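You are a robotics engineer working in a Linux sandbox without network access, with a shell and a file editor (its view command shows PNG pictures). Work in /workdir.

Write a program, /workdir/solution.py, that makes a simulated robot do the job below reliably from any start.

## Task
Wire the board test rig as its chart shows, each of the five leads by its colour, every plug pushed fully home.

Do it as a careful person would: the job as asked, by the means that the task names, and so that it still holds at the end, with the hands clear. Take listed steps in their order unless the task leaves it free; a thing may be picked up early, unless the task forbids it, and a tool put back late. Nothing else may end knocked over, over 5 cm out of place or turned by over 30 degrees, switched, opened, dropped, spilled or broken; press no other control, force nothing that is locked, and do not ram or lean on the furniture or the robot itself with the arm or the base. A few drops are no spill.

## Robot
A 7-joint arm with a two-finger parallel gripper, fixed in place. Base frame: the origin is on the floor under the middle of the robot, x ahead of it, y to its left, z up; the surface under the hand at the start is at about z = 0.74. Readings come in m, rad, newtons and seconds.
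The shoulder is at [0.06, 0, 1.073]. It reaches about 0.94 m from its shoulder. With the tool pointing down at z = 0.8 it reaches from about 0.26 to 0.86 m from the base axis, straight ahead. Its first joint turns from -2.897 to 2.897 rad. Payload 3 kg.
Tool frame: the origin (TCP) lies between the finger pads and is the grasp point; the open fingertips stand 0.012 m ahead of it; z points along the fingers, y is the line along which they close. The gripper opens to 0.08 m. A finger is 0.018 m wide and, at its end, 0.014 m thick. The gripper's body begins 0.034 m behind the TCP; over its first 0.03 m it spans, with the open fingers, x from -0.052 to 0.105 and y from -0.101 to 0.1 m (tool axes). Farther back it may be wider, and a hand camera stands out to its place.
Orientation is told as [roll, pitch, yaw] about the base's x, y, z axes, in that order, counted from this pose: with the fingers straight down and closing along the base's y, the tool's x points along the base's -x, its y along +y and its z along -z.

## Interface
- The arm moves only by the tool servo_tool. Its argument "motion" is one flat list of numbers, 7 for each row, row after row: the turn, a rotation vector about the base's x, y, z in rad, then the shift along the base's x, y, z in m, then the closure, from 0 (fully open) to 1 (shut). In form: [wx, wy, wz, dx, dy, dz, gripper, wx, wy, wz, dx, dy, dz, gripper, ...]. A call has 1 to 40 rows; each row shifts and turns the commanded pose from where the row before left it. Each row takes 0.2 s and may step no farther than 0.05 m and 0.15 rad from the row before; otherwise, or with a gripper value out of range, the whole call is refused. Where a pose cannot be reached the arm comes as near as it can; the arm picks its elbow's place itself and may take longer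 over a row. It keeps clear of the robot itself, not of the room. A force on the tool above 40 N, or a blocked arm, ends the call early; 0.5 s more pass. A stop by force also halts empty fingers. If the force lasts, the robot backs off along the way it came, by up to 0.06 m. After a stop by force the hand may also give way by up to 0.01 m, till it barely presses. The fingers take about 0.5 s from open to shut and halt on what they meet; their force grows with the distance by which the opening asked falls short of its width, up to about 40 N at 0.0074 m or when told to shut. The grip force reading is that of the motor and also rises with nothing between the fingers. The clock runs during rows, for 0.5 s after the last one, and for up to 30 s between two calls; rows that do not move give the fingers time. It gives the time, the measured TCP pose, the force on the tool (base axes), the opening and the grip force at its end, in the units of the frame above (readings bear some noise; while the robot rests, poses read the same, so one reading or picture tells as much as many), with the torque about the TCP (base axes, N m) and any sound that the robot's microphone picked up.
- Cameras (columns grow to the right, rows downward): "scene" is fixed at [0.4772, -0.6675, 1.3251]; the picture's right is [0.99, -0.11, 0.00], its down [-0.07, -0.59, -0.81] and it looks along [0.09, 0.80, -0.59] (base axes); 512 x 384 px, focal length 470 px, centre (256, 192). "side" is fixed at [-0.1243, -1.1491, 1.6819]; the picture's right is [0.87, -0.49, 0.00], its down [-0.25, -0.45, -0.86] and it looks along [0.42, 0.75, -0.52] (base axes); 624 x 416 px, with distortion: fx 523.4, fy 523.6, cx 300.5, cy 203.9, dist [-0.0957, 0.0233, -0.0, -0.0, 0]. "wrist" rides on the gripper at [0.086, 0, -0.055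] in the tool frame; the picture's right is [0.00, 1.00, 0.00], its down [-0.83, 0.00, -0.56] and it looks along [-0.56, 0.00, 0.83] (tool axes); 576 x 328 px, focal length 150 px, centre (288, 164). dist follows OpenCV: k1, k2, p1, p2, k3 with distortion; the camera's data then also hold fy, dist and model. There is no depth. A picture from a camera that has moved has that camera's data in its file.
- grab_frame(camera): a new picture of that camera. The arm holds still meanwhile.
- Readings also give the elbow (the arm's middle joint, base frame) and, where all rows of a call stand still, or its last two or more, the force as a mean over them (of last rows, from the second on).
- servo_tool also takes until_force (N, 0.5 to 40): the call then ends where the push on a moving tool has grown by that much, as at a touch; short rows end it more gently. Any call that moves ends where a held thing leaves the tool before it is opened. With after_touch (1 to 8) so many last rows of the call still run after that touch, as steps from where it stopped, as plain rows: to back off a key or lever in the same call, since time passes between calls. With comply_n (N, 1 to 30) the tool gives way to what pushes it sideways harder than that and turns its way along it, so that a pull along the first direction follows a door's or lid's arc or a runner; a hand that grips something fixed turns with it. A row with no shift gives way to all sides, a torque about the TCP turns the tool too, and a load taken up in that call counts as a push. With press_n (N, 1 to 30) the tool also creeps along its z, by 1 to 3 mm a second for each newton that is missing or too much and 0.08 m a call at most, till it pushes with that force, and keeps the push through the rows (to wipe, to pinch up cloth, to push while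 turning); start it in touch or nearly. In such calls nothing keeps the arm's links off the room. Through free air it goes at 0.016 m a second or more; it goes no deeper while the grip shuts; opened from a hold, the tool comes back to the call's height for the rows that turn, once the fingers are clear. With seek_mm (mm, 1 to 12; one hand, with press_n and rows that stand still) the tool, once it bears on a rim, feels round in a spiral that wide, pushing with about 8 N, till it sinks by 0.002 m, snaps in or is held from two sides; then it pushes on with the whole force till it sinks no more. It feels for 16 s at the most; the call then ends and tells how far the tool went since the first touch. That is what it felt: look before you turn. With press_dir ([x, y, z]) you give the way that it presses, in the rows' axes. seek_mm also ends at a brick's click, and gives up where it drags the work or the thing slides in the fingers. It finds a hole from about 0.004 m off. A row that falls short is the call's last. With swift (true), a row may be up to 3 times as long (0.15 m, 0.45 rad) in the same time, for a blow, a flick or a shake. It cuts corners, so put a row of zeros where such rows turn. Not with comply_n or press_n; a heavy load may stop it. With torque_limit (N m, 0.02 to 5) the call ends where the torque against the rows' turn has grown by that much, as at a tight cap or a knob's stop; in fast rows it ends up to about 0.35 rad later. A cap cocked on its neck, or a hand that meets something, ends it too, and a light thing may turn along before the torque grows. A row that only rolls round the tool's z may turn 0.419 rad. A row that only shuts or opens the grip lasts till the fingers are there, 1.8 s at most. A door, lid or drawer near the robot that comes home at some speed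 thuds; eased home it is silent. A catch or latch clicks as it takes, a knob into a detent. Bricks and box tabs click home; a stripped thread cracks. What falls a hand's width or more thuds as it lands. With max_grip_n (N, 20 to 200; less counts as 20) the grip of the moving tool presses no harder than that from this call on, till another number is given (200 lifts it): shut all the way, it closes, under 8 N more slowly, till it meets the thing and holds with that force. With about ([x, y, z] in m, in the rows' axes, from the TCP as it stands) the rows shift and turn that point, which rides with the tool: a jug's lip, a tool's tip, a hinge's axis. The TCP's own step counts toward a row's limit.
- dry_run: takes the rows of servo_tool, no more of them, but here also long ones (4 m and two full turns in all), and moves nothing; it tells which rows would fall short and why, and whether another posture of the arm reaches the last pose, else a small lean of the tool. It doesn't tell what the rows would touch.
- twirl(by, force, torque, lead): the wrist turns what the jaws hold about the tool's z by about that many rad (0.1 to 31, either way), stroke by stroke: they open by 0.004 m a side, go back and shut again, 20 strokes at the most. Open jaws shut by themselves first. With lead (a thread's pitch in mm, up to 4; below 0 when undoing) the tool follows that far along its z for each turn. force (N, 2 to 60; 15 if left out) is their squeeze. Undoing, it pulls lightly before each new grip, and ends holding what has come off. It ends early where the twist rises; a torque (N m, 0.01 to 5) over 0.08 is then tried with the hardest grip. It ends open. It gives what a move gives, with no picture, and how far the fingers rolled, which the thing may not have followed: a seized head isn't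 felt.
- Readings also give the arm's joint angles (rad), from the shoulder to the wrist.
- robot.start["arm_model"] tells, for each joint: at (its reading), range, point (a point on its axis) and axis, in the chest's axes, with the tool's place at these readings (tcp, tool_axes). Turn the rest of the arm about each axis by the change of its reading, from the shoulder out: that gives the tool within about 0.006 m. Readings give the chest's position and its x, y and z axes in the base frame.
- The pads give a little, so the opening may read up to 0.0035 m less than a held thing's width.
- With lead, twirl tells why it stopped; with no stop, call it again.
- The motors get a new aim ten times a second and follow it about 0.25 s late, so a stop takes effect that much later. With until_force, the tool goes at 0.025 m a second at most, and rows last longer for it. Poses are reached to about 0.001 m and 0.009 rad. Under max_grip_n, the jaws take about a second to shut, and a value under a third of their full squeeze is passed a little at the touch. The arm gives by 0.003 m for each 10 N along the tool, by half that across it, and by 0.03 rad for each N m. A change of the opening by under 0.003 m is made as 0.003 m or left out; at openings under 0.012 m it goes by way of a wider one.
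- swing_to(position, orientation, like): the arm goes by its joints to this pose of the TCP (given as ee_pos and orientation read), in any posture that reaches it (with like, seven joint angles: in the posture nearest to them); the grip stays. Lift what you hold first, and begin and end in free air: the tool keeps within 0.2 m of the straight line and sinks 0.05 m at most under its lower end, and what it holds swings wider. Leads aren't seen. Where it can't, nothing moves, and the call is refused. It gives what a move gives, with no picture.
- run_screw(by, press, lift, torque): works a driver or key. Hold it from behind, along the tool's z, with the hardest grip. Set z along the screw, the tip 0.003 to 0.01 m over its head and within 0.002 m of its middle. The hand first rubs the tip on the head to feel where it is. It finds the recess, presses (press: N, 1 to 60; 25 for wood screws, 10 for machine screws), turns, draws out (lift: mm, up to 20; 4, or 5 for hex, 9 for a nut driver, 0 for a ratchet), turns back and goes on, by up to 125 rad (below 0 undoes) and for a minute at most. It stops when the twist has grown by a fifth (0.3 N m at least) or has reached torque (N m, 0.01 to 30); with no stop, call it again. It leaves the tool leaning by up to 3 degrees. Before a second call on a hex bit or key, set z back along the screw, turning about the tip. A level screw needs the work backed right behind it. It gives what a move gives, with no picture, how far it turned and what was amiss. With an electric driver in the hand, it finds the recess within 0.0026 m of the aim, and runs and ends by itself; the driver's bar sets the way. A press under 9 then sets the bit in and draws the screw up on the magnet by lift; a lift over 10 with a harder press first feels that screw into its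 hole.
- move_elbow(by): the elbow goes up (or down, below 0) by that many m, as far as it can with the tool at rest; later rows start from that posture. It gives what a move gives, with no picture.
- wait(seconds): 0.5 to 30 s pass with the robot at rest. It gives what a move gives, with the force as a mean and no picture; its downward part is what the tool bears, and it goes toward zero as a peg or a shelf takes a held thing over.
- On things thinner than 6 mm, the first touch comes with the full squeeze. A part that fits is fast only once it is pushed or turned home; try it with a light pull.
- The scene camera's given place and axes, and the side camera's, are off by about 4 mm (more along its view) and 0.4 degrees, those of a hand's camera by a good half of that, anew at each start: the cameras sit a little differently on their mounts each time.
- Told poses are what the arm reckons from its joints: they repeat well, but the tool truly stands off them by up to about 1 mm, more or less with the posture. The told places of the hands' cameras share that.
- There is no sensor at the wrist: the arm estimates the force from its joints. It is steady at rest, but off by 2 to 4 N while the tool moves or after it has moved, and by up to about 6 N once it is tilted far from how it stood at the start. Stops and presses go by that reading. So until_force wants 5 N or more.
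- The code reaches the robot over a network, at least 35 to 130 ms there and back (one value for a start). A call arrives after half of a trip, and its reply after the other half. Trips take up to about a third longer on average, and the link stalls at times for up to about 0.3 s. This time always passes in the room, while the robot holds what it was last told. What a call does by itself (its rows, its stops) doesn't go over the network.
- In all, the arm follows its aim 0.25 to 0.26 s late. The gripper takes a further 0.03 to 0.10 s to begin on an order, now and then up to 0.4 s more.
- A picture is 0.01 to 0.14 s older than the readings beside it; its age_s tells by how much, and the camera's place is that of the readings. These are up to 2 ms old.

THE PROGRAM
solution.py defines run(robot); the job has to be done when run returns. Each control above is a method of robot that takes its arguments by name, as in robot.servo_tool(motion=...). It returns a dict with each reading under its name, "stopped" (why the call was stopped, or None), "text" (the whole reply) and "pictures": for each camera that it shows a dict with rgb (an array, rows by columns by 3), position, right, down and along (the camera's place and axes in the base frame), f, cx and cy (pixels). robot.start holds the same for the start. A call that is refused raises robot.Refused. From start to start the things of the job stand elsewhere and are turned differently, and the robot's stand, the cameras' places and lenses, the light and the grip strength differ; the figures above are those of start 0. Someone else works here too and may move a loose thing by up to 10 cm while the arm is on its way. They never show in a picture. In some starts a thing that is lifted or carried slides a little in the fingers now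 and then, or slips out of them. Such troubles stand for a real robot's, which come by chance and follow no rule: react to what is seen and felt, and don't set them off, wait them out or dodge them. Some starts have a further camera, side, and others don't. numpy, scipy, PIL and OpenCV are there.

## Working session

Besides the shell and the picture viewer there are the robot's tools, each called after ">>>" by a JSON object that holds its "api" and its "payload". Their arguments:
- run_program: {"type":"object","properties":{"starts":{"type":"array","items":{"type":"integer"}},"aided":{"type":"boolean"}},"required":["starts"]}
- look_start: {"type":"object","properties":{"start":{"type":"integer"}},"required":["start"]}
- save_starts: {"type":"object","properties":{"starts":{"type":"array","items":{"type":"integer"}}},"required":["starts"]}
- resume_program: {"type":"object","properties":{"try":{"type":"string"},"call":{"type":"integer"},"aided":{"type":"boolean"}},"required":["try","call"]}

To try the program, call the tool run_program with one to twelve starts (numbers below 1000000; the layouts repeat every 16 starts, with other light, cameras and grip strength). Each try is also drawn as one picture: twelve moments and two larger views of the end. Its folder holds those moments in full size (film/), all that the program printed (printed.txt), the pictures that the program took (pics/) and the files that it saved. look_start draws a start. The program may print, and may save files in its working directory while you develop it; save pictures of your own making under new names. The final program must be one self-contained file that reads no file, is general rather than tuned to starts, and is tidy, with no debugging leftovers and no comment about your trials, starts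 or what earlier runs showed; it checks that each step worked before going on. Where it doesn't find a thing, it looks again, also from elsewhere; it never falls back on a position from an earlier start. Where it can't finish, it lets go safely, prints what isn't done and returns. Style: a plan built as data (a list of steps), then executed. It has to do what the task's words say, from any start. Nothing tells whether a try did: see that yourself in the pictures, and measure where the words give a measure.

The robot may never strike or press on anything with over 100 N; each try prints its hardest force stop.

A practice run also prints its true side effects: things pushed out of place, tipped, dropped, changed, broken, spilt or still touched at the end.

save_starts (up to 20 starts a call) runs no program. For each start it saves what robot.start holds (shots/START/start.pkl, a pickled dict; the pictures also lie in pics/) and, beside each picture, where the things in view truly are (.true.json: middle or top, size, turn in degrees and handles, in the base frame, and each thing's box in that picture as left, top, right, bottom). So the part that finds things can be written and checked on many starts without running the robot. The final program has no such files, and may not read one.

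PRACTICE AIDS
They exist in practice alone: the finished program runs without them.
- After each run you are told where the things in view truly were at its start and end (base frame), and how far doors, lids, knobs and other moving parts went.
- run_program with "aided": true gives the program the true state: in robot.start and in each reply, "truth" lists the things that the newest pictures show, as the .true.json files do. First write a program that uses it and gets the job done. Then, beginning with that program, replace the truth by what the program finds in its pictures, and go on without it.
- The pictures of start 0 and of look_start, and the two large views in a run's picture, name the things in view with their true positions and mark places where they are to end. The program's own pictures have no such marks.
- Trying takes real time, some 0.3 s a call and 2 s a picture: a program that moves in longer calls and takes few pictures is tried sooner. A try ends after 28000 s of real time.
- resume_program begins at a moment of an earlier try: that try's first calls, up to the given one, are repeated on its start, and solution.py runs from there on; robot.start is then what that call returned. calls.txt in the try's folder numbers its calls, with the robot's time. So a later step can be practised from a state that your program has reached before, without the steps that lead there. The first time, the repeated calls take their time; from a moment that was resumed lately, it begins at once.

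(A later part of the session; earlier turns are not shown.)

```bash
cd /workdir && cat src/h_job.py
```

```text
# ---------------------------------------------------------------- handling plugs

TIP_GAP = 0.0012
OVER_CABLES = 0.0045
HOVER = 0.04
SNAG_FORCE = 14
PROBES = ((0, 0), (0, 1.5), (0, -1.5), (1.4, 0), (-1.4, 0), (0, 3), (0, -3), (1.4, 2), (-1.4, -2), (-1.4, 2), (1.4, -2))


def fingertip_drop(tilt):
    """How far the fingers reach below the grasp point."""
    return 0.012 * math.cos(tilt) + 0.009 * abs(math.sin(tilt))


def fingertips(pose):
    """The height of the fingers' lowest edge."""
    return pose.point[2] - fingertip_drop(pose.tilt)


def wrist_twist(pose):
    """How far the wrist is turned from the middle of its range."""
    return abs(pose.yaw - bearing(pose.point) - rad(45))


def hold_on(kind, slope, back, tip_gap=TIP_GAP):
    """The hold (degrees, mm) that takes a lying plug with the fingertips tip_gap over the bench."""
    tilt = rad(min(slope, 180 - slope))
    return Hold.of(rad(slope), back * MM, fingertip_drop(tilt) + tip_gap - kind.body[2] / 2)


def working_holds(kind):
    """Holds in which a plug can be pushed home, the best first."""
    if kind.name == "banana":
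        return [hold_on(kind, 45, back) for back in (20, 24)]
    return [hold_on(kind, slope, back) for back in (15, 19) for slope in (180, 165)]


def shifting_holds(kind):
    """Holds that serve to lay a plug, or a piece of cable, elsewhere."""
    if kind == CABLE:
        return [hold_on(kind, slope, 8, -0.003) for slope in (180, 0)]
    return [hold_on(kind, slope, back, gap)
            for gap in (TIP_GAP, OVER_CABLES) for back in (14, 22, 5) for slope in (180, 0, 20, 160)]


def jaw_width(kind):
    return max(kind.body[1] + 0.009, 0.016)


def standing_off(seat, gap):
    """The plug drawn back from its seat until its tip is gap before the socket."""
    return seat.shifted(-seat.axes[:, 0] * (seat.kind.pin[0] + gap))


def approach_gap(end):
    return 0.03 if INSTRUMENTS[end[0]].size[2] > 60 else 0.015


@dataclass(frozen=True)
class Grasp(Sighting):
    """A hold on a part of a lead that was seen."""
    hold: Hold = None

    @property
    def pose(self):
        return self.hold.pose_for(self.part)

    @property
    def cargo(self):
        return cargo_points(self.hold, self.part.kind)

    @property
    def frees(self):
        """Whether the lead's end can be drawn out from under another lead by this grasp."""
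        return 0 < self.covered < self.behind - 0.015


class Planner:
    """Chooses grasps, ways and places that the hand has room for and the arm can reach."""

    def __init__(self, arm, room, eyes):
        self.arm, self.room, self.eyes = arm, room, eyes
        self.tried, self.parked = [], []

    def fits(self, grasp):
        return min(self.room.clearance(grasp.pose.shifted(UP * rise), jaw_width(grasp.part.kind))
                   for rise in (0, HOVER)) > 0.003

    def times_tried(self, grasp):
        """How often the fingers have gone for this lead at this very spot."""
        return sum(other.lead == grasp.lead and np.linalg.norm(other.pose.point - grasp.pose.point) < 0.006
                   for other in self.tried)

    def way_to(self, grasp):
        hover = grasp.pose.shifted(UP * HOVER)
        return find_way(self.arm, self.room, hover, jaw_width(grasp.part.kind), 0.15, after=[grasp.pose])

    def seats_for(self, end, hold):
        """Poses for the plug in its socket that leave the hand room, the best first."""
        upright = self.room.seat(end).dip > 0
        rated = []
        for swivel in np.radians((0, 15, -15, 30, -30, 45, -45, 60, -60) if upright else (0,)):
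            seat = self.room.seat(end, swivel)
            gap = min(self.room.clearance(hold.pose_for(plug), seat.kind.body[1] + 0.005)
                      for plug in (seat, standing_off(seat, 0.01)))
            if gap > 0.001:
                rated.append((min(gap, 0.004) - 0.002 * abs(swivel), seat))
        return [seat for _, seat in sorted(rated, key=lambda pair: -pair[0])]

    def carry(self, grasp, end, before=()):
        """A seat and the way to it, from the last of the poses before or else from where the tool is; or None."""
        start, hold = before[-1] if before else self.arm.aim, grasp.hold
        for seat in self.seats_for(end, hold):
            goal = hold.pose_for(standing_off(seat, approach_gap(end)))
            over_others = np.linalg.norm(goal.point - start.point) > 0.25 and grasp.lead.length > 0.4 and seat.dip > 0
            way = find_way(self.arm, self.room, goal, seat.kind.body[1], 0.16 if over_others else 0.04, grasp.cargo,
                           before, [hold.pose_for(seat.shifted(seat.axes[:, 0] * 0.012))])
            if way:
                return seat, way
        return None

    def working_grasp(self, plugs, ends):
        """A grasp in which a plug can be both picked up and pushed home in one of the sockets, or None."""
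        for seen, end in itertools.product(plugs, ends):
            if seen.part.kind != self.room.seat(end).kind or seen.score < (0.82 if seen.part.dip > 0.1 else SURE):
                continue
            for hold in working_holds(seen.part.kind):
                grasp = Grasp(**vars(seen), hold=hold)
                print('      try', self.fits(grasp), self.eyes.in_fingers_way(grasp), self.times_tried(grasp))  # dev
                if self.fits(grasp) and self.eyes.in_fingers_way(grasp) < 10 and self.times_tried(grasp) < 2:
                    way = self.way_to(grasp)
                    if way and self.carry(grasp, end, way + [grasp.pose]):
                        return grasp
        return None

    def shifting_grasp(self, lead, plugs):
        """The grasp, on a plug or else on its cable, that meets the least of other leads and lifts none of them."""
        parts = plugs + [piece for seen in plugs for piece in self.eyes.cable_behind(seen)[::2]]
        for end in lead.ends if not plugs else ():
            if end in self.room.seated:
                parts += self.eyes.cable_beyond(lead, self.room.seated[end])[::2]
        rated = []
        for seen in parts:
            for rank, hold in enumerate(shifting_holds(seen.part.kind)):
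                grasp = Grasp(**vars(seen), hold=hold)
                if self.fits(grasp):
                    twist = max(0.0, wrist_twist(grasp.pose) - rad(90))
                    cost = self.eyes.in_fingers_way(grasp) + 0.6 * rank + 5 * twist + 80 * self.times_tried(grasp)
                    cost += 200 * (any(plug.covered for plug in plugs) and not grasp.frees)
                    rated.append((cost + (40 + 400 * seen.behind if seen.part.kind == CABLE else 0), grasp))
        for cost, grasp in sorted(rated, key=lambda pair: pair[0]):
            if self.way_to(grasp):
                print('    shift grasp', grasp.part.kind.name, round(grasp.behind, 3), 'cov', round(grasp.covered, 3), round(cost), round(math.degrees(grasp.hold.slope)), grasp.hold.shoulder * 1000)  # dev
                return grasp
        raise Trouble("the plug lies where the fingers cannot take it" if plugs else "the plug was not found")

    def is_handy(self, place):
        """Whether a plug that is laid there can be picked up for its socket, even if its cable turns it a little."""
        for by in np.radians((0, -35, 35)):
            pose = working_holds(place.kind)[0].pose_for(Plug.about(place.kind, place.middle, place.yaw + by))
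            outward = math.cos(pose.yaw - bearing(pose.point)) * math.sin(pose.tilt)
            wrist = np.linalg.norm(pose.point[:2]) - 0.2 * outward
            if not (wrist_twist(pose) < rad(150) and 0.42 < wrist < 0.78
                    and self.room.gap(pose.point + HAND_BODY @ pose.axes.T) > 0.02):
                return False
        return True

    def parking_places(self, grasp, near, urge):
        """Poses on the free bench for the held part that leave its plug handy, the best first.

        Urge weighs the distance from near against that from where the part lay.
        A cable turns its plug to point away from the lead's other end, and a plug trails behind a dragged cable.
        """
        part, trailing = grasp.part, np.clip(grasp.behind - 0.015, 0.0, 0.11)
        anchors = [self.room.seated[end].point(-0.06) for end in grasp.lead.ends if end in self.room.seated]
        used = [place for lead, place in self.parked if lead == grasp.lead]
        grid, rated = (range(-300, -80, 30), range(-510, 331, 30)), []
        for (depth, left), crowding in zip(itertools.product(*grid), self.eyes.crowding(grasp, *grid).ravel()):
            middle = self.room.row.point((depth, left, 0)) + UP * part.kind.body[2] / 2
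            remote = 0.7 * (np.linalg.norm(middle - part.middle) + urge * np.linalg.norm(middle - near)) + 2 * crowding
            remote += 2 * grasp.frees * max(0.0, grasp.covered + 0.05 - (part.middle - middle) @ heading(part.yaw))
            remote += 0.1 * sum(np.linalg.norm(middle - place) < 0.05 for place in used)
            for swing in np.radians(range(-150, 181, 30)):
                yaw = part.yaw + swing
                if all(np.linalg.norm(middle - heading(yaw) * 0.05 - anchor) < grasp.lead.length - max(grasp.behind, 0.025) - 0.075
                       for anchor in anchors):
                    strain = 0.04 * sum(abs(wrap(bearing(middle - anchor) - yaw)) for anchor in anchors)
                    strain += 0.06 * abs(swing) + trailing * abs(wrap(bearing(part.middle - middle) - yaw))
                    rated.append((remote + strain, middle, yaw))
        for _, middle, yaw in sorted(rated, key=lambda entry: entry[0]):
            plug = Plug.about(part.kind, middle + heading(yaw) * trailing, yaw)
            if self.is_handy(plug) and self.eyes.bench_free(plug, part):
                yield Plug.about(part.kind, middle, yaw)

    def way_to_park(self, grasp, near, urge):
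        """The way on which the held part is laid down on a free place of the bench."""
        for place in itertools.islice(self.parking_places(grasp, near, urge), 60):
            goal = replace(grasp.hold.pose_for(place), yaw=grasp.pose.yaw + place.yaw - grasp.part.yaw)
            goal = goal.shifted(UP * max(0.0, self.room.table + TIP_GAP - fingertips(goal)))
            if self.room.clearance(goal, jaw_width(place.kind)) > 0.003:
                over, floor = goal.shifted(UP * 0.01), 0.0 if grasp.frees else 0.05
                way = find_way(self.arm, self.room, over, self.arm.opening, floor, grasp.cargo, after=[goal])
                if way:
                    print('    aside', ((place.middle - self.room.row.foot) @ self.room.row.axes * 1000).round(), round(math.degrees(place.yaw - grasp.part.yaw)))  # dev
                    self.parked.append((grasp.lead, place.middle))
                    return way + [goal]
        raise Trouble("there is no free place to lay the plug")


class Wiring:
    """The steps of the job, and the skills that they are made of."""

    def __init__(self, robot):
        self.arm = Arm(robot)
        self.room = self.eyes = self.planner = self.held = None
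        self.verified = set()

    def lower_beside(self, goal, tip_gap):
        """Bring the open fingers down to goal. Gives whether they got there without meeting anything."""
        arm, table = self.arm, self.room.table
        goal = goal.shifted(UP * max(0.0, table + tip_gap - fingertips(goal)))
        arm.go(goal.shifted(UP * HOVER))
        arm.go(goal.shifted(UP * 0.015), step=0.01)
        arm.settle(goal.shifted(UP * 0.008))
        if fingertips(goal) < table + 0.003:
            arm.move(goal.shifted(-UP * 0.006), step=0.0012, until_force=5)
            print('    touch', round((fingertips(arm.pose) - table) * 1000, 1))  # dev
            free = fingertips(arm.pose) < table + 0.0025
            arm.settle(goal.at_height(arm.point[2] + tip_gap - 0.0004))
        else:
            free = arm.move(goal, step=0.002, until_force=6)
            arm.settle(goal if free else goal.at_height(arm.point[2] + 0.001))
        return free

    def pick_up(self, grasp):
        """Grip the part and note how it sits in the fingers. Gives whether it is a plug that is held squarely."""
        arm, lead, part = self.arm, grasp.lead, grasp.part
        way = self.planner.way_to(grasp)
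        if not way:
            raise Trouble("there is no way to the plug")
        self.planner.tried.append(grasp)
        arm.width = jaw_width(part.kind) + 0.004 * abs(math.sin(2 * part.roll))
        arm.go(*way)
        if part.kind != CABLE:
            part = self.eyes.confirm(grasp)
        free = self.lower_beside(grasp.hold.pose_for(part), 0.0005 if part.kind == CABLE else TIP_GAP)
        if fingertips(arm.pose) > part.middle[2] + part.kind.body[2] / 2 - 0.002:
            raise Trouble("the fingers did not get down beside the plug")
        arm.grip(0.0)
        print('    grip', arm.opening, arm.robot.last['grip_force'])  # dev
        if not arm.is_holding():
            raise Trouble("the fingers closed on nothing")
        kinds = [self.room.seat(end).kind for end in lead.ends] if part.kind != CABLE else ()
        felt = [kind for kind in kinds if abs(arm.opening - kind.body[1]) < 0.0008]
        if felt:
            part = Plug.about(felt[0], part.middle, part.yaw, part.dip)
        self.held = replace(grasp, part=part, hold=grasp.hold.as_gripped(arm, part))
        return bool(free and felt)

    def carry(self, way):
        """Take the held part along the way; a snag or a slip ends it."""
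        self.arm.go(*way, step=0.015, swing=0.08, until_force=SNAG_FORCE)
        if not self.arm.is_holding():
            raise Trouble("the plug slipped out of the fingers")

    def let_go(self, retreat):
        self.arm.grip(self.arm.opening + 0.006)
        self.held = None
        self.arm.go(self.arm.aim.shifted(retreat * 0.03), step=0.008)
        self.arm.go(self.arm.aim.shifted(retreat * 0.03 + UP * 0.02), step=0.015)

    def lay_down(self, near, urge=0.8):
        """Lay the held part on the bench, so that its plug can be taken for its socket."""
        *way, goal = self.planner.way_to_park(self.held, near, urge)
        self.carry(way)
        self.arm.move(goal, step=0.004, until_force=6)
        self.let_go(UP)

    def press_in(self, seat, hold, limit):
        """Push the plug along the socket's axis with up to limit (N), and ease off again.

        Gives how far the plug then stands out from its seat.
        """
        arm, along = self.arm, seat.axes[:, 0]
        home, idle = hold.pose_for(seat).point, arm.force
        log = []  # dev
        for _ in range(25):
            short, force = (home - arm.point) @ along, (idle - arm.force) @ along
            log.append(f'{short * 1000:.1f}:{force:.0f}')  # dev
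            if force > limit or short < -0.004:
                break
            if not arm.move(arm.aim.shifted(along * np.clip((limit + 2 - force) / 3000, 0.0007, 0.003))):
                break
        print('    push', ' '.join(log), '| side', ((arm.point - home) @ seat.axes * 1000).round(1)[1:], ((arm.force - idle) @ seat.axes).round()[1:])  # dev
        arm.move(replace(arm.aim, point=arm.point))
        return short

    def feel_in(self, seat, hold):
        """Feel for the socket and push the pin into it. Gives how far the plug still stands out."""
        for left, above in PROBES:
            trial = seat.shifted(seat.axes @ (0.0, left * MM, above * MM))
            self.arm.settle(hold.pose_for(standing_off(trial, 0.003)))
            short = self.press_in(trial, hold, 21)
            if seat.kind.pin[0] - short > min(seat.kind.pin[0] - 0.002, 0.0055):
                return short
            self.arm.go(hold.pose_for(standing_off(trial, 0.003)), step=0.005)
        self.arm.go(hold.pose_for(standing_off(seat, 0.012)), step=0.005)
        raise Trouble("the plug did not go in")

    def push_home(self, end, seat, hold, short):
        """With the fingers round a plug whose pin is in its socket, take hold anew and push till it goes no farther."""
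        arm, along = self.arm, seat.axes[:, 0]
        self.held = None
        self.room.seated.pop(end, None)
        for _ in range(5):
            before = max(short, 0.0)
            plug = seat.shifted(-along * before)
            arm.grip(seat.kind.body[1] + 0.005)
            arm.go(arm.aim.shifted(along * ((hold.pose_for(plug).point - arm.point) @ along - 0.003)), step=0.005)
            arm.grip(0.0)
            if not arm.is_holding():
                raise Trouble("the plug is not in its socket")
            gripped = hold.as_gripped(arm, plug)
            short = self.press_in(seat, gripped, 26)
            if before - short < 0.0008:
                break
        if short > 0.003:
            arm.go(gripped.pose_for(standing_off(seat, 0.012)), step=0.004)
            self.held = Grasp(LEAD_IN[end], seat, hold=gripped)
            raise Trouble("the plug stuck on its way in")
        self.room.seated[end] = seat
        self.let_go(-arm.axes[:, 2])

    def insert(self, ends):
        """Take the held plug to one of these sockets and push it home. Gives whether there was a way to one."""
        lead, hold = self.held.lead, self.held.hold
        for end in ends:
            carry = self.room.seat(end).kind == self.held.part.kind and self.planner.carry(self.held, end)
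            if carry:
                seat, way = carry
                self.carry(way)
                self.arm.robot.tag = 'hand ' + lead.name; self.arm.look()  # dev
                self.arm.robot.note(lead, hold.plug_at(self.arm.pose, seat.kind), f'in hand {self.arm.opening} {end[1]} sw {math.degrees(wrap(2 * (seat.yaw - self.room.row.yaw)) / 2):.0f}')  # dev
                self.push_home(end, seat, hold, self.feel_in(seat, hold))
                return True
        return False

    def push_again(self, end):
        """Go back to a plug that should be in this socket, and make sure of it by feel."""
        arm, room = self.arm, self.room
        before = room.seated.pop(end)
        hold = working_holds(before.kind)[0]
        seats = self.planner.seats_for(end, hold)
        room.seated[end] = before
        arm.width = before.kind.body[1] + 0.006
        for seat in sorted(seats, key=lambda seat: abs(wrap(seat.yaw - before.yaw))):
            goal = hold.pose_for(seat.shifted(-seat.axes[:, 0] * 0.003))
            way = find_way(arm, room, goal.shifted(-goal.axes[:, 2] * 0.04), arm.width, 0.15, after=[goal])
            if way:
                arm.go(*way)
                arm.go(goal, step=0.003, until_force=8)
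                return self.push_home(end, seat, hold, 0.0)
        raise Trouble("there is no way to the plug")

    def in_front_of(self, point):
        return self.room.row.point((-130, (point - self.room.row.foot) @ self.room.row.axes[:, 1] / MM, 0))

    def back_off(self):
        """Draw the hand a little away from whatever it is near, on the freest way."""
        arm, out = self.arm, -self.room.row.axes[:, 0]

        def freedom(direction):
            return sum(min(0.008, self.room.clearance(arm.aim.shifted(direction * by), arm.width))
                       for by in (0.01, 0.02, 0.03, 0.04))

        direction = max((-arm.axes[:, 2], UP, unit(UP + out), unit(0.3 * UP + out)), key=freedom)
        arm.move(arm.aim.shifted(direction * 0.04), step=0.008, until_force=12)

    def recover(self):
        """Lay whatever is held back near its place, and take the open hand up and back to its first posture."""
        arm = self.arm
        if self.held and arm.is_holding():
            try:
                self.lay_down(self.held.part.middle)
            except Trouble:
                arm.move(arm.aim.at_height(self.room.table + fingertip_drop(arm.aim.tilt) + 0.004), until_force=8)
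        self.held = None
        arm.grip(max(arm.opening + 0.006, 0.016))
        if self.room:
            self.back_off()
        self.stand_clear()

    # the steps that a plan is made of

    def survey(self):
        if not self.room:
            self.room = survey(self.arm)
            self.eyes = Eyes(self.arm, self.room)
            self.planner = Planner(self.arm, self.room, self.eyes)
            _pk.dump(({n:(p.foot,p.yaw) for n,p in self.room.placements.items()},self.arm.mount),open('rig.pkl','wb'))  # dev
            print('RIG', self.room.row.foot, round(math.degrees(self.room.row.yaw), 1))  # dev

    def connect(self, colour, *which):
        """Push the lead's loose plugs home in these of its two sockets."""
        lead, shifts = CHART[colour], 0
        while ends := [lead.ends[k] for k in which if lead.ends[k] not in self.room.seated]:
            plugs = self.eyes.find(lead)
            free = shifts > 1 or not any(seen.covered for seen in plugs)
            working = self.planner.working_grasp(plugs, ends) if free else None
            square = self.pick_up(working or self.planner.shifting_grasp(lead, plugs))
            if not (working and square and self.insert(ends)):
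                self.lay_down(self.in_front_of(self.room.seat(ends[0]).shoulder))
                shifts += 1
                if shifts > 4:
                    raise Trouble("the plug does not stay where it can be taken")

    def set_aside(self, colour, place):
        """Lay the lead's loose plug near this place (mm, in the row's axes), out of the other leads' way."""
        lead, near = CHART[colour], self.room.row.point(place)
        for _ in range(3 if sum(end in self.room.seated for end in lead.ends) == 1 else 0):
            plugs = self.eyes.find(lead)
            if any(np.linalg.norm(seen.part.middle - near) < 0.14 for seen in plugs):
                break
            self.pick_up(self.planner.shifting_grasp(lead, plugs))
            self.lay_down(near, urge=2.5)

    def inspect(self):
        """Look at every plug in its socket, and push again those that are not seen to be home."""
        self.verified.clear()
        faces = {}
        for end, seat in sorted(self.room.seated.items(), key=lambda item: item[1].middle @ self.room.row.axes[:, 1]):
            faces.setdefault((end[0], seat.dip), []).append(end)
        for ends in faces.values():
            for end in self.eyes.doubtful(ends):
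                self.push_again(end)
            self.verified.update(ends)

    def stand_clear(self):
        """Take the hand up and away from the rig, into the posture in which the arm began."""
        arm = self.arm
        for _ in range(4):
            way = find_way(arm, self.room, REST, arm.width, 0.2) if self.room else [REST]
            if way and arm.move(*way):
                return arm.unwind()
            if self.room:
                self.back_off()


# ---------------------------------------------------------------- the plan

REST = Pose(np.array([0.48, 0.0, 1.02]), 0.0)
ATTEMPTS, ROUNDS = 4, 3
PLAN = [
    ("survey",),
    ("connect", "black", 0),
    ("set_aside", "black", (-150, 290, 0)),
    ("connect", "blue", 0, 1),
    ("connect", "white", 0, 1),
    ("connect", "red", 0),
    ("connect", "red", 1),
    ("connect", "yellow", 1),
    ("connect", "yellow", 0),
    ("connect", "black", 0, 1),
    ("inspect",),
    ("stand_clear",),
]


def carry_out(job, step):
    """Do one step of the plan, starting it anew after a trouble."""
    name, *arguments = step
    for _ in range(ATTEMPTS):
        print(name, *arguments, job.arm.robot.last['clock'])  # dev
        try:
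            return getattr(job, name)(*arguments)
        except (Trouble, job.arm.robot.Refused) as trouble:
            print(f"Trouble in step {step}: {trouble}")
            job.recover()


def run(robot):
    robot = _Spy(robot)  # dev
    job = Wiring(robot)
    robot.w = job  # dev
    for _ in range(ROUNDS):
        for step in PLAN:
            carry_out(job, step)
            if not job.room:
                break
        missing = [f"{lead.name} lead in {' '.join(end)}" for end, lead in LEAD_IN.items() if end not in job.verified]
        if not missing:
            break
    print("Not done: " + "; ".join(missing) if missing else "All ten plugs are home.")
    print('END', robot.last['clock'], '\n.' + ' ' * 2500 + '.')  # dev
```

```bash
cd /workdir && cat src/c_rig.py src/c_room.py src/e_survey.py
```

```text
# ---------------------------------------------------------------- the rig

@dataclass
class Placement:
    """Where an instrument stands: the middle of its front's foot, and the bearing from its front to its back."""
    foot: np.ndarray
    yaw: float

    @property
    def axes(self):
        return turn(UP * self.yaw)

    def point(self, millimetres):
        return self.foot + np.asarray(millimetres, float) * MM @ self.axes.T


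def top_template(model, eye, cell):
    """A drawing of an instrument as seen from eye (mm, its own axes), in the plane of its top, with its first cell."""
    depth, width, height = model.size
    top = np.array([(back, left) for back in (0, depth) for left in (-width / 2, width / 2)])
    outline = np.concatenate([top, top + (eye[:2] - top) * height / eye[2]])
    rows, columns = (span(low - 9, high + 9, cell) for low, high in zip(outline.min(axis=0), outline.max(axis=0)))
    first = np.array([rows[0], columns[0]])
    back, left = np.meshgrid(rows, columns, indexing="ij")
    image = np.full(back.shape + (3,), GREY, np.float32)
    hull = cv2.convexHull(((outline - first)[:, ::-1] / cell).round().astype(np.int32))
    cv2.fillConvexPoly(image, hull, [0.7 * level for level in model.colour])
    for near, far, right_end, left_end, colour in ((0, depth, -width / 2, width / 2, model.colour),) + model.marks:
        image[(back >= near) & (back <= far) & (left >= right_end) & (left <= left_end)] = colour
    for socket in model.sockets.values():
        if socket.on_top:
            image[np.hypot(back - socket.place[0], left - socket.place[1]) < 8.5] = socket.colour
    return cv2.GaussianBlur(image, (0, 0), 0.8), first


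def match_top(view, model, guess, reach, turns, cell):
    """Search for an instrument within reach (mm) of a guessed placement. Gives (score, placement)."""
    template, first = top_template(model, (view.place - guess.foot) @ guess.axes / MM, cell)
    cells = round(reach / cell)
    rows, columns = (first[k] + cell * np.arange(-cells, template.shape[k] + cells) for k in range(2))
    image = tones(np.where(view.room[..., None] > 0, view.rgb, np.float32(GREY[0])))
    best = (-1.0, guess)
    for by in np.radians(turns):
        frame = Placement(guess.foot, guess.yaw + by)
        points = plane(frame.point((0, 0, model.size[2])), *frame.axes.T[:2], rows * MM, columns * MM)
        score, place = best_match(view.sample(image, points), tones(template))
        if score > best[0]:
            best = (score, Placement(frame.point((*(place - cells) * cell, 0)), frame.yaw))
    return best


def socket_template(model, socket, cell, blur):
    """A drawing of a socket with a little of the face around it."""
    if socket.kind == "banana":
        rows = columns = span(-10.5, 10.5, cell)
        radius = np.hypot(*np.meshgrid(rows, columns, indexing="ij"))
        layers = (radius < 8.3, socket.colour), (radius < 3.8, METAL), (radius < 2.1, (15, 15, 15))
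    else:
        width, height = PORT_OPENINGS[socket.kind]
        rows, columns = span(-4.5, 4.5, cell), span(-width / 2 - 4.5, width / 2 + 4.5, cell)
        up, across = np.abs(np.meshgrid(rows, columns, indexing="ij"))
        outside = np.maximum(up - height / 2, across - width / 2)
        layers = (outside < 1.2, METAL), (outside < 0, (15, 15, 15))
    face = model.marks[0][4] if model.colour == ORANGE else model.colour
    image = np.full((len(rows), len(columns), 3), face, np.float32)
    for where, colour in layers:
        image[where] = colour
    return cv2.GaussianBlur(image, (0, 0), blur / cell), rows, columns


def spot_socket(view, model, socket, placement, reach):
    """The pixel at which the view shows a socket that is expected within reach (mm), or None."""
    cell = 0.25
    middle, (back, left, up) = placement.point(socket.place), placement.axes.T
    normal, row_axis = (up, back) if socket.on_top else (-back, up)
    sight = view.place - middle
    distance = np.linalg.norm(sight)
    if distance > 0.2 or sight @ normal < 0.5 * distance or unit(sight) @ view.axes[2] > -0.75:
        return None
    template, rows, columns = socket_template(model, socket, cell, 0.8 * distance / view.focal / MM)
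    around = [span(axis[0] - reach, axis[-1] + reach, cell) * MM for axis in (rows, columns)]
    score, place = best_match(view.sample(view.rgb, plane(middle, row_axis, left, *around)), template)
    shift = place * cell - reach
    found = middle + (shift[0] * row_axis + shift[1] * left) * MM
    seen = view.sample(view.room, plane(found, row_axis, left, rows * MM, columns * MM))
    if score < 0.55 or np.abs(shift).max() > reach - cell or seen.min() < 0.5:
        return None
    return view.project(found)


def adjust(views, placements, mount, reach):
    """Fit the placements and the camera's mount to the sockets seen in all views.

    Gives the placements, the mount and, for each instrument, how many sightings agree with the fit.
    """
    names = list(placements)
    sightings = [(view, name, socket, pixel) for view in views for name in names
                 for socket in INSTRUMENTS[name].sockets.values()
                 if (pixel := spot_socket(view, INSTRUMENTS[name], socket, placements[name], reach)) is not None]
    first = np.array([[*placements[name].foot, placements[name].yaw] for name in names])

    def unpack(x):
        for view in views:
            view.correct(x[:6])
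        return {name: Placement(row[:3], row[3]) for name, row in zip(names, x[6:].reshape(-1, 4))}

    def misses(x):
        placed = unpack(x)
        return np.array([view.project(placed[name].point(socket.place)) - pixel
                         for view, name, socket, pixel in sightings]).reshape(-1, 2)

    def residuals(x):
        rows = x[6:].reshape(-1, 4)
        return np.concatenate([misses(x).ravel() / 0.3, x[:3] / (2.5 * MM), x[3:6] / 0.005,
                               ((rows - first) / (0.01, 0.01, 0.01, 0.03)).ravel(), [(rows[:, 2].mean() - TABLE_Z) / (0.5 * MM)],
                               ((rows[:, 2:] - rows[:, 2:].mean(axis=0)) / (0.4 * MM, 0.003)).ravel()])

    fit = least_squares(residuals, np.concatenate([mount, first.ravel()]), loss="soft_l1", x_scale=MM)
    agreeing = np.linalg.norm(misses(fit.x), axis=1) < 1.2
    counts = {name: sum(good and seen[1] == name for good, seen in zip(agreeing, sightings)) for name in names}
    return unpack(fit.x), fit.x[:6], counts


# ---------------------------------------------------------------- keeping clear of things

def block(xs, ys, zs, step=9):
    """Points (m) on the faces of a box whose extents are given in mm."""
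    ticks = [np.linspace(low, high, math.ceil(abs(high - low) / step) + 1) for low, high in (xs, ys, zs)]
    grid = np.stack(np.meshgrid(*ticks, indexing="ij"), -1)
    skin = np.ones(grid.shape[:3], bool)
    skin[1:-1, 1:-1, 1:-1] = False
    return grid[skin] * MM


def rings(*sections):
    """Points (m) on circles round the tool's z, given as (z, radius) in mm."""
    return np.array([heading(angle) * radius + UP * z for z, radius in sections
                     for angle in np.radians(np.arange(0, 360, 15))]) * MM


CAMERA_BODY = CAMERA_PLACE + block((-16, 16), (-14, 14), (-25, 1)) @ CAMERA_AXES
HAND_BODY = np.concatenate([
    block((-20, 20), (-102, 102), (-34, -55), 11), block((-31, 31), (-102, 102), (-58, -100), 16),
    block((-52, -30), (-16, 16), (-45, -81)), CAMERA_BODY,
    block((0, 88), (-30, 30), (-108, -150), 20) @ turn(UP * rad(135)),
    rings((-105, 46), (-125, 46), (-150, 70), (-180, 95), (-215, 100), (-260, 100))])
FINGER = np.concatenate([block((-9, 9), (0, 14), (12, -6), 6), block((-10, 10), (8, 27), (-20, -34))])


def finger_points(opening):
    finger = FINGER + (0.0, opening / 2, 0.0)
    return np.concatenate([finger, finger * (1, -1, 1)])


def cargo_points(hold, kind):
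    """Points of a held plug in the tool's axes."""
    level = Pose(np.zeros(3), 0.0)
    plug = hold.plug_at(level, kind)
    return np.array([plug.point(ahead) for ahead in np.linspace(-kind.body[0], kind.pin[0], 6)]) @ level.axes


@dataclass(frozen=True)
class Box:
    origin: np.ndarray
    axes: np.ndarray
    low: np.ndarray
    high: np.ndarray

    @classmethod
    def on(cls, placement, low, high):
        return cls(placement.foot, placement.axes, np.array(low) * MM, np.array(high) * MM)

    @classmethod
    def around(cls, plug):
        length, width, height = plug.kind.body
        return cls(plug.shoulder, plug.axes, -np.array([length + 0.012, width / 2, height / 2]),
                   np.array([0.0, width / 2, height / 2]))

    def distance(self, points):
        local = (points - self.origin) @ self.axes
        beyond = np.maximum(self.low - local, local - self.high)
        return np.linalg.norm(np.maximum(beyond, 0.0), axis=-1) + np.minimum(beyond.max(axis=-1), 0.0)

    def is_hit(self, place, rays, margin):
        """Which of the rays from place pass through the box."""
        start, inverse = (place - self.origin) @ self.axes, 1 / (rays @ self.axes + 1e-9)
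        first, second = (self.low - margin - start) * inverse, (self.high + margin - start) * inverse
        return np.maximum(np.minimum(first, second).max(axis=-1), 0.0) < np.maximum(first, second).min(axis=-1)


class Room:
    """The bench, the instruments and the plugs that are already in their sockets."""

    def __init__(self, placements):
        self.placements = placements
        self.row = placements["meter"]
        self.table = float(np.mean([placement.foot[2] for placement in placements.values()]))
        self.seated = {}
        self.fixtures = [Box.on(self.row, *CHART_BOX)]
        for name, placement in placements.items():
            depth, width, height = INSTRUMENTS[name].size
            case = (0, -width / 2, 0), (depth, width / 2, height)
            self.fixtures += [Box.on(placement, *extent) for extent in (case,) + INSTRUMENTS[name].juts]

    def seat(self, end, swivel=0.0):
        """The pose of a plug that is home in this socket. One that stands upright may be swivelled."""
        placement, socket = self.placements[end[0]], INSTRUMENTS[end[0]].sockets[end[1]]
        yaw, dip = (placement.yaw + math.pi + swivel, math.pi / 2) if socket.on_top else (placement.yaw, 0.0)
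        return Plug(PLUG_KINDS[socket.kind], placement.point(socket.place), yaw, dip)

    def gap(self, points):
        """How near the points come to anything but the bench."""
        boxes = self.fixtures + [Box.around(plug) for plug in self.seated.values()]
        return min(box.distance(points).min() for box in boxes)

    def clearance(self, pose, opening, cargo=None):
        """How near the hand, and what it holds, comes to anything. The fingers may go down to the bench."""
        parts = [HAND_BODY, finger_points(opening)] + ([] if cargo is None else [cargo])
        points = pose.point + np.concatenate(parts) @ pose.axes.T
        return min(self.gap(points), points[:len(HAND_BODY), 2].min() - self.table)

    def way_clear(self, poses, opening, cargo, margin):
        return all(self.clearance(pose, opening, cargo) >= margin
                   for start, end in zip(poses, poses[1:]) for pose in between(start, end, 0.015, 0.15))

    def routes(self, start, goal, opening, floor, cargo=None):
        """Clear ways up, across and down to goal that cross at least floor over the bench.

        The first rises and sinks upright; the later ones slant toward the robot, where the arm reaches higher.
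        """
        ends = min(self.clearance(start, opening, cargo), self.clearance(goal, opening, cargo))
        margin, out = min(0.008, ends - 0.0015), -self.row.axes[:, 0]
        for slant in (0.0, 0.06, 0.15):
            for rise, pull in ((0, 0), (0.02, 0), (0, 0.05), (0.02, 0.05), (0.05, 0), (0.03, 0.1), (0.1, 0), (0.17, 0)):
                height = max(start.point[2], goal.point[2], self.table + floor) + rise
                first, last = (pose.at_height(height).shifted(out * slant) for pose in (start, goal))
                way = [first, first.shifted(out * pull), last.shifted(out * pull), last, goal]
                if self.way_clear([start] + way, opening, cargo, margin):
                    yield way
                    break

# ---------------------------------------------------------------- finding the rig

def find_way(arm, room, goal, opening, floor, cargo=None, before=(), after=()):
    """A clear way to goal that the arm can follow, with these poses before and after it; or None."""
    ways = room.routes(before[-1] if before else arm.aim, goal, opening, floor, cargo)
    return next((way for way in ways if arm.can_reach(*before, *way, *after)), None)


def look_at(arm, room, target, yaw, slant, distance, floor=0.0):
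    """A view of target, or None. It is taken from farther off or lower down where the hand has no room or reach."""
    for lower in (0.0, rad(18)):
        poses = (looking_at(target, yaw, slant + lower, distance + farther) for farther in span(0.0, 0.12, 0.01))
        pose = next((pose for pose in poses if room.clearance(pose, arm.width) > 0.012), None)
        way = pose and find_way(arm, room, pose, arm.width, floor)
        if way:
            arm.go(*way)
            return arm.look()
    return None


def row_from(meter):
    return {name: Placement(meter.point((*model.row_place, 0)), meter.yaw) for name, model in INSTRUMENTS.items()}


def match_from_above(arm, name, guess, reach, turns):
    pose = looking_at(guess.point((30, 0, 30)), guess.yaw, rad(28), 0.3)
    if not arm.can_reach(pose):
        return 0.0, guess
    arm.go(pose)
    return match_top(arm.look(), INSTRUMENTS[name], guess, reach, turns, 1.5)


def find_row(arm):
    """Rough placements of all instruments, from the meter and the tester as seen from above."""
    for azimuth in (0.35, 0.0, 0.7, -0.35):
        arm.go(Pose(heading(azimuth) * 0.6 + UP * 1.08, azimuth, rad(-15)))
        guess = Placement(heading(azimuth) * 0.65 + UP * TABLE_Z, azimuth)
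        score, meter = match_top(arm.look(), INSTRUMENTS["meter"], guess, 500, range(-70, 71, 5), 3.0)
        if score < 0.35:
            continue
        score, meter = match_from_above(arm, "meter", meter, 40, range(-8, 9))
        if score < 0.5:
            continue
        score, tester = match_from_above(arm, "tester", row_from(meter)["tester"], 21, (0,))
        found, usual = tester.foot - meter.foot, np.array(INSTRUMENTS["tester"].row_place) * MM
        yaw = wrap(bearing(found) - bearing(usual))
        agrees = abs(np.linalg.norm(found) - np.linalg.norm(usual)) < 0.006 and abs(wrap(yaw - meter.yaw)) < rad(2.5)
        return row_from(Placement(meter.foot, yaw) if score > 0.25 and agrees else meter)
    raise Trouble("the rig was not found")


def socket_views(names, sides):
    """For each face that takes plugs: its instrument, its sockets' middle (mm), and a side and slant to see it from."""
    for name in names:
        model = INSTRUMENTS[name]
        for on_top in (True, False):
            places = [socket.place for socket in model.sockets.values() if socket.on_top == on_top]
            slant = 34 if on_top else 62 if model.size[2] > 60 else 50
            angles = [(side, slant) for side in sides] + ([(150, 0), (0, 55)] if on_top else [])
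            for side, slant in angles if places else ():
                yield name, np.mean(places, axis=0), rad(side), rad(slant)


def survey(arm):
    """Measure every instrument by its sockets, and with them the camera's mount."""
    room, views = Room(find_row(arm)), []
    wanted = list(INSTRUMENTS)
    for sides in ((-22, 22), (0, -35, 35), (-10, 10)):
        for name, middle, side, slant in socket_views(wanted, sides):
            placement = room.placements[name]
            views.append(look_at(arm, room, placement.point(middle), placement.yaw + side, slant, 0.135))
        placements = room.placements
        for reach in (9, 3):
            placements, arm.mount, counts = adjust([view for view in views if view], placements, arm.mount, reach)
        room = Room(placements)
        wanted = [name for name, count in counts.items() if count < 4]
        if not wanted:
            return room
    raise Trouble("the sockets of these were not found: " + ", ".join(wanted))
```

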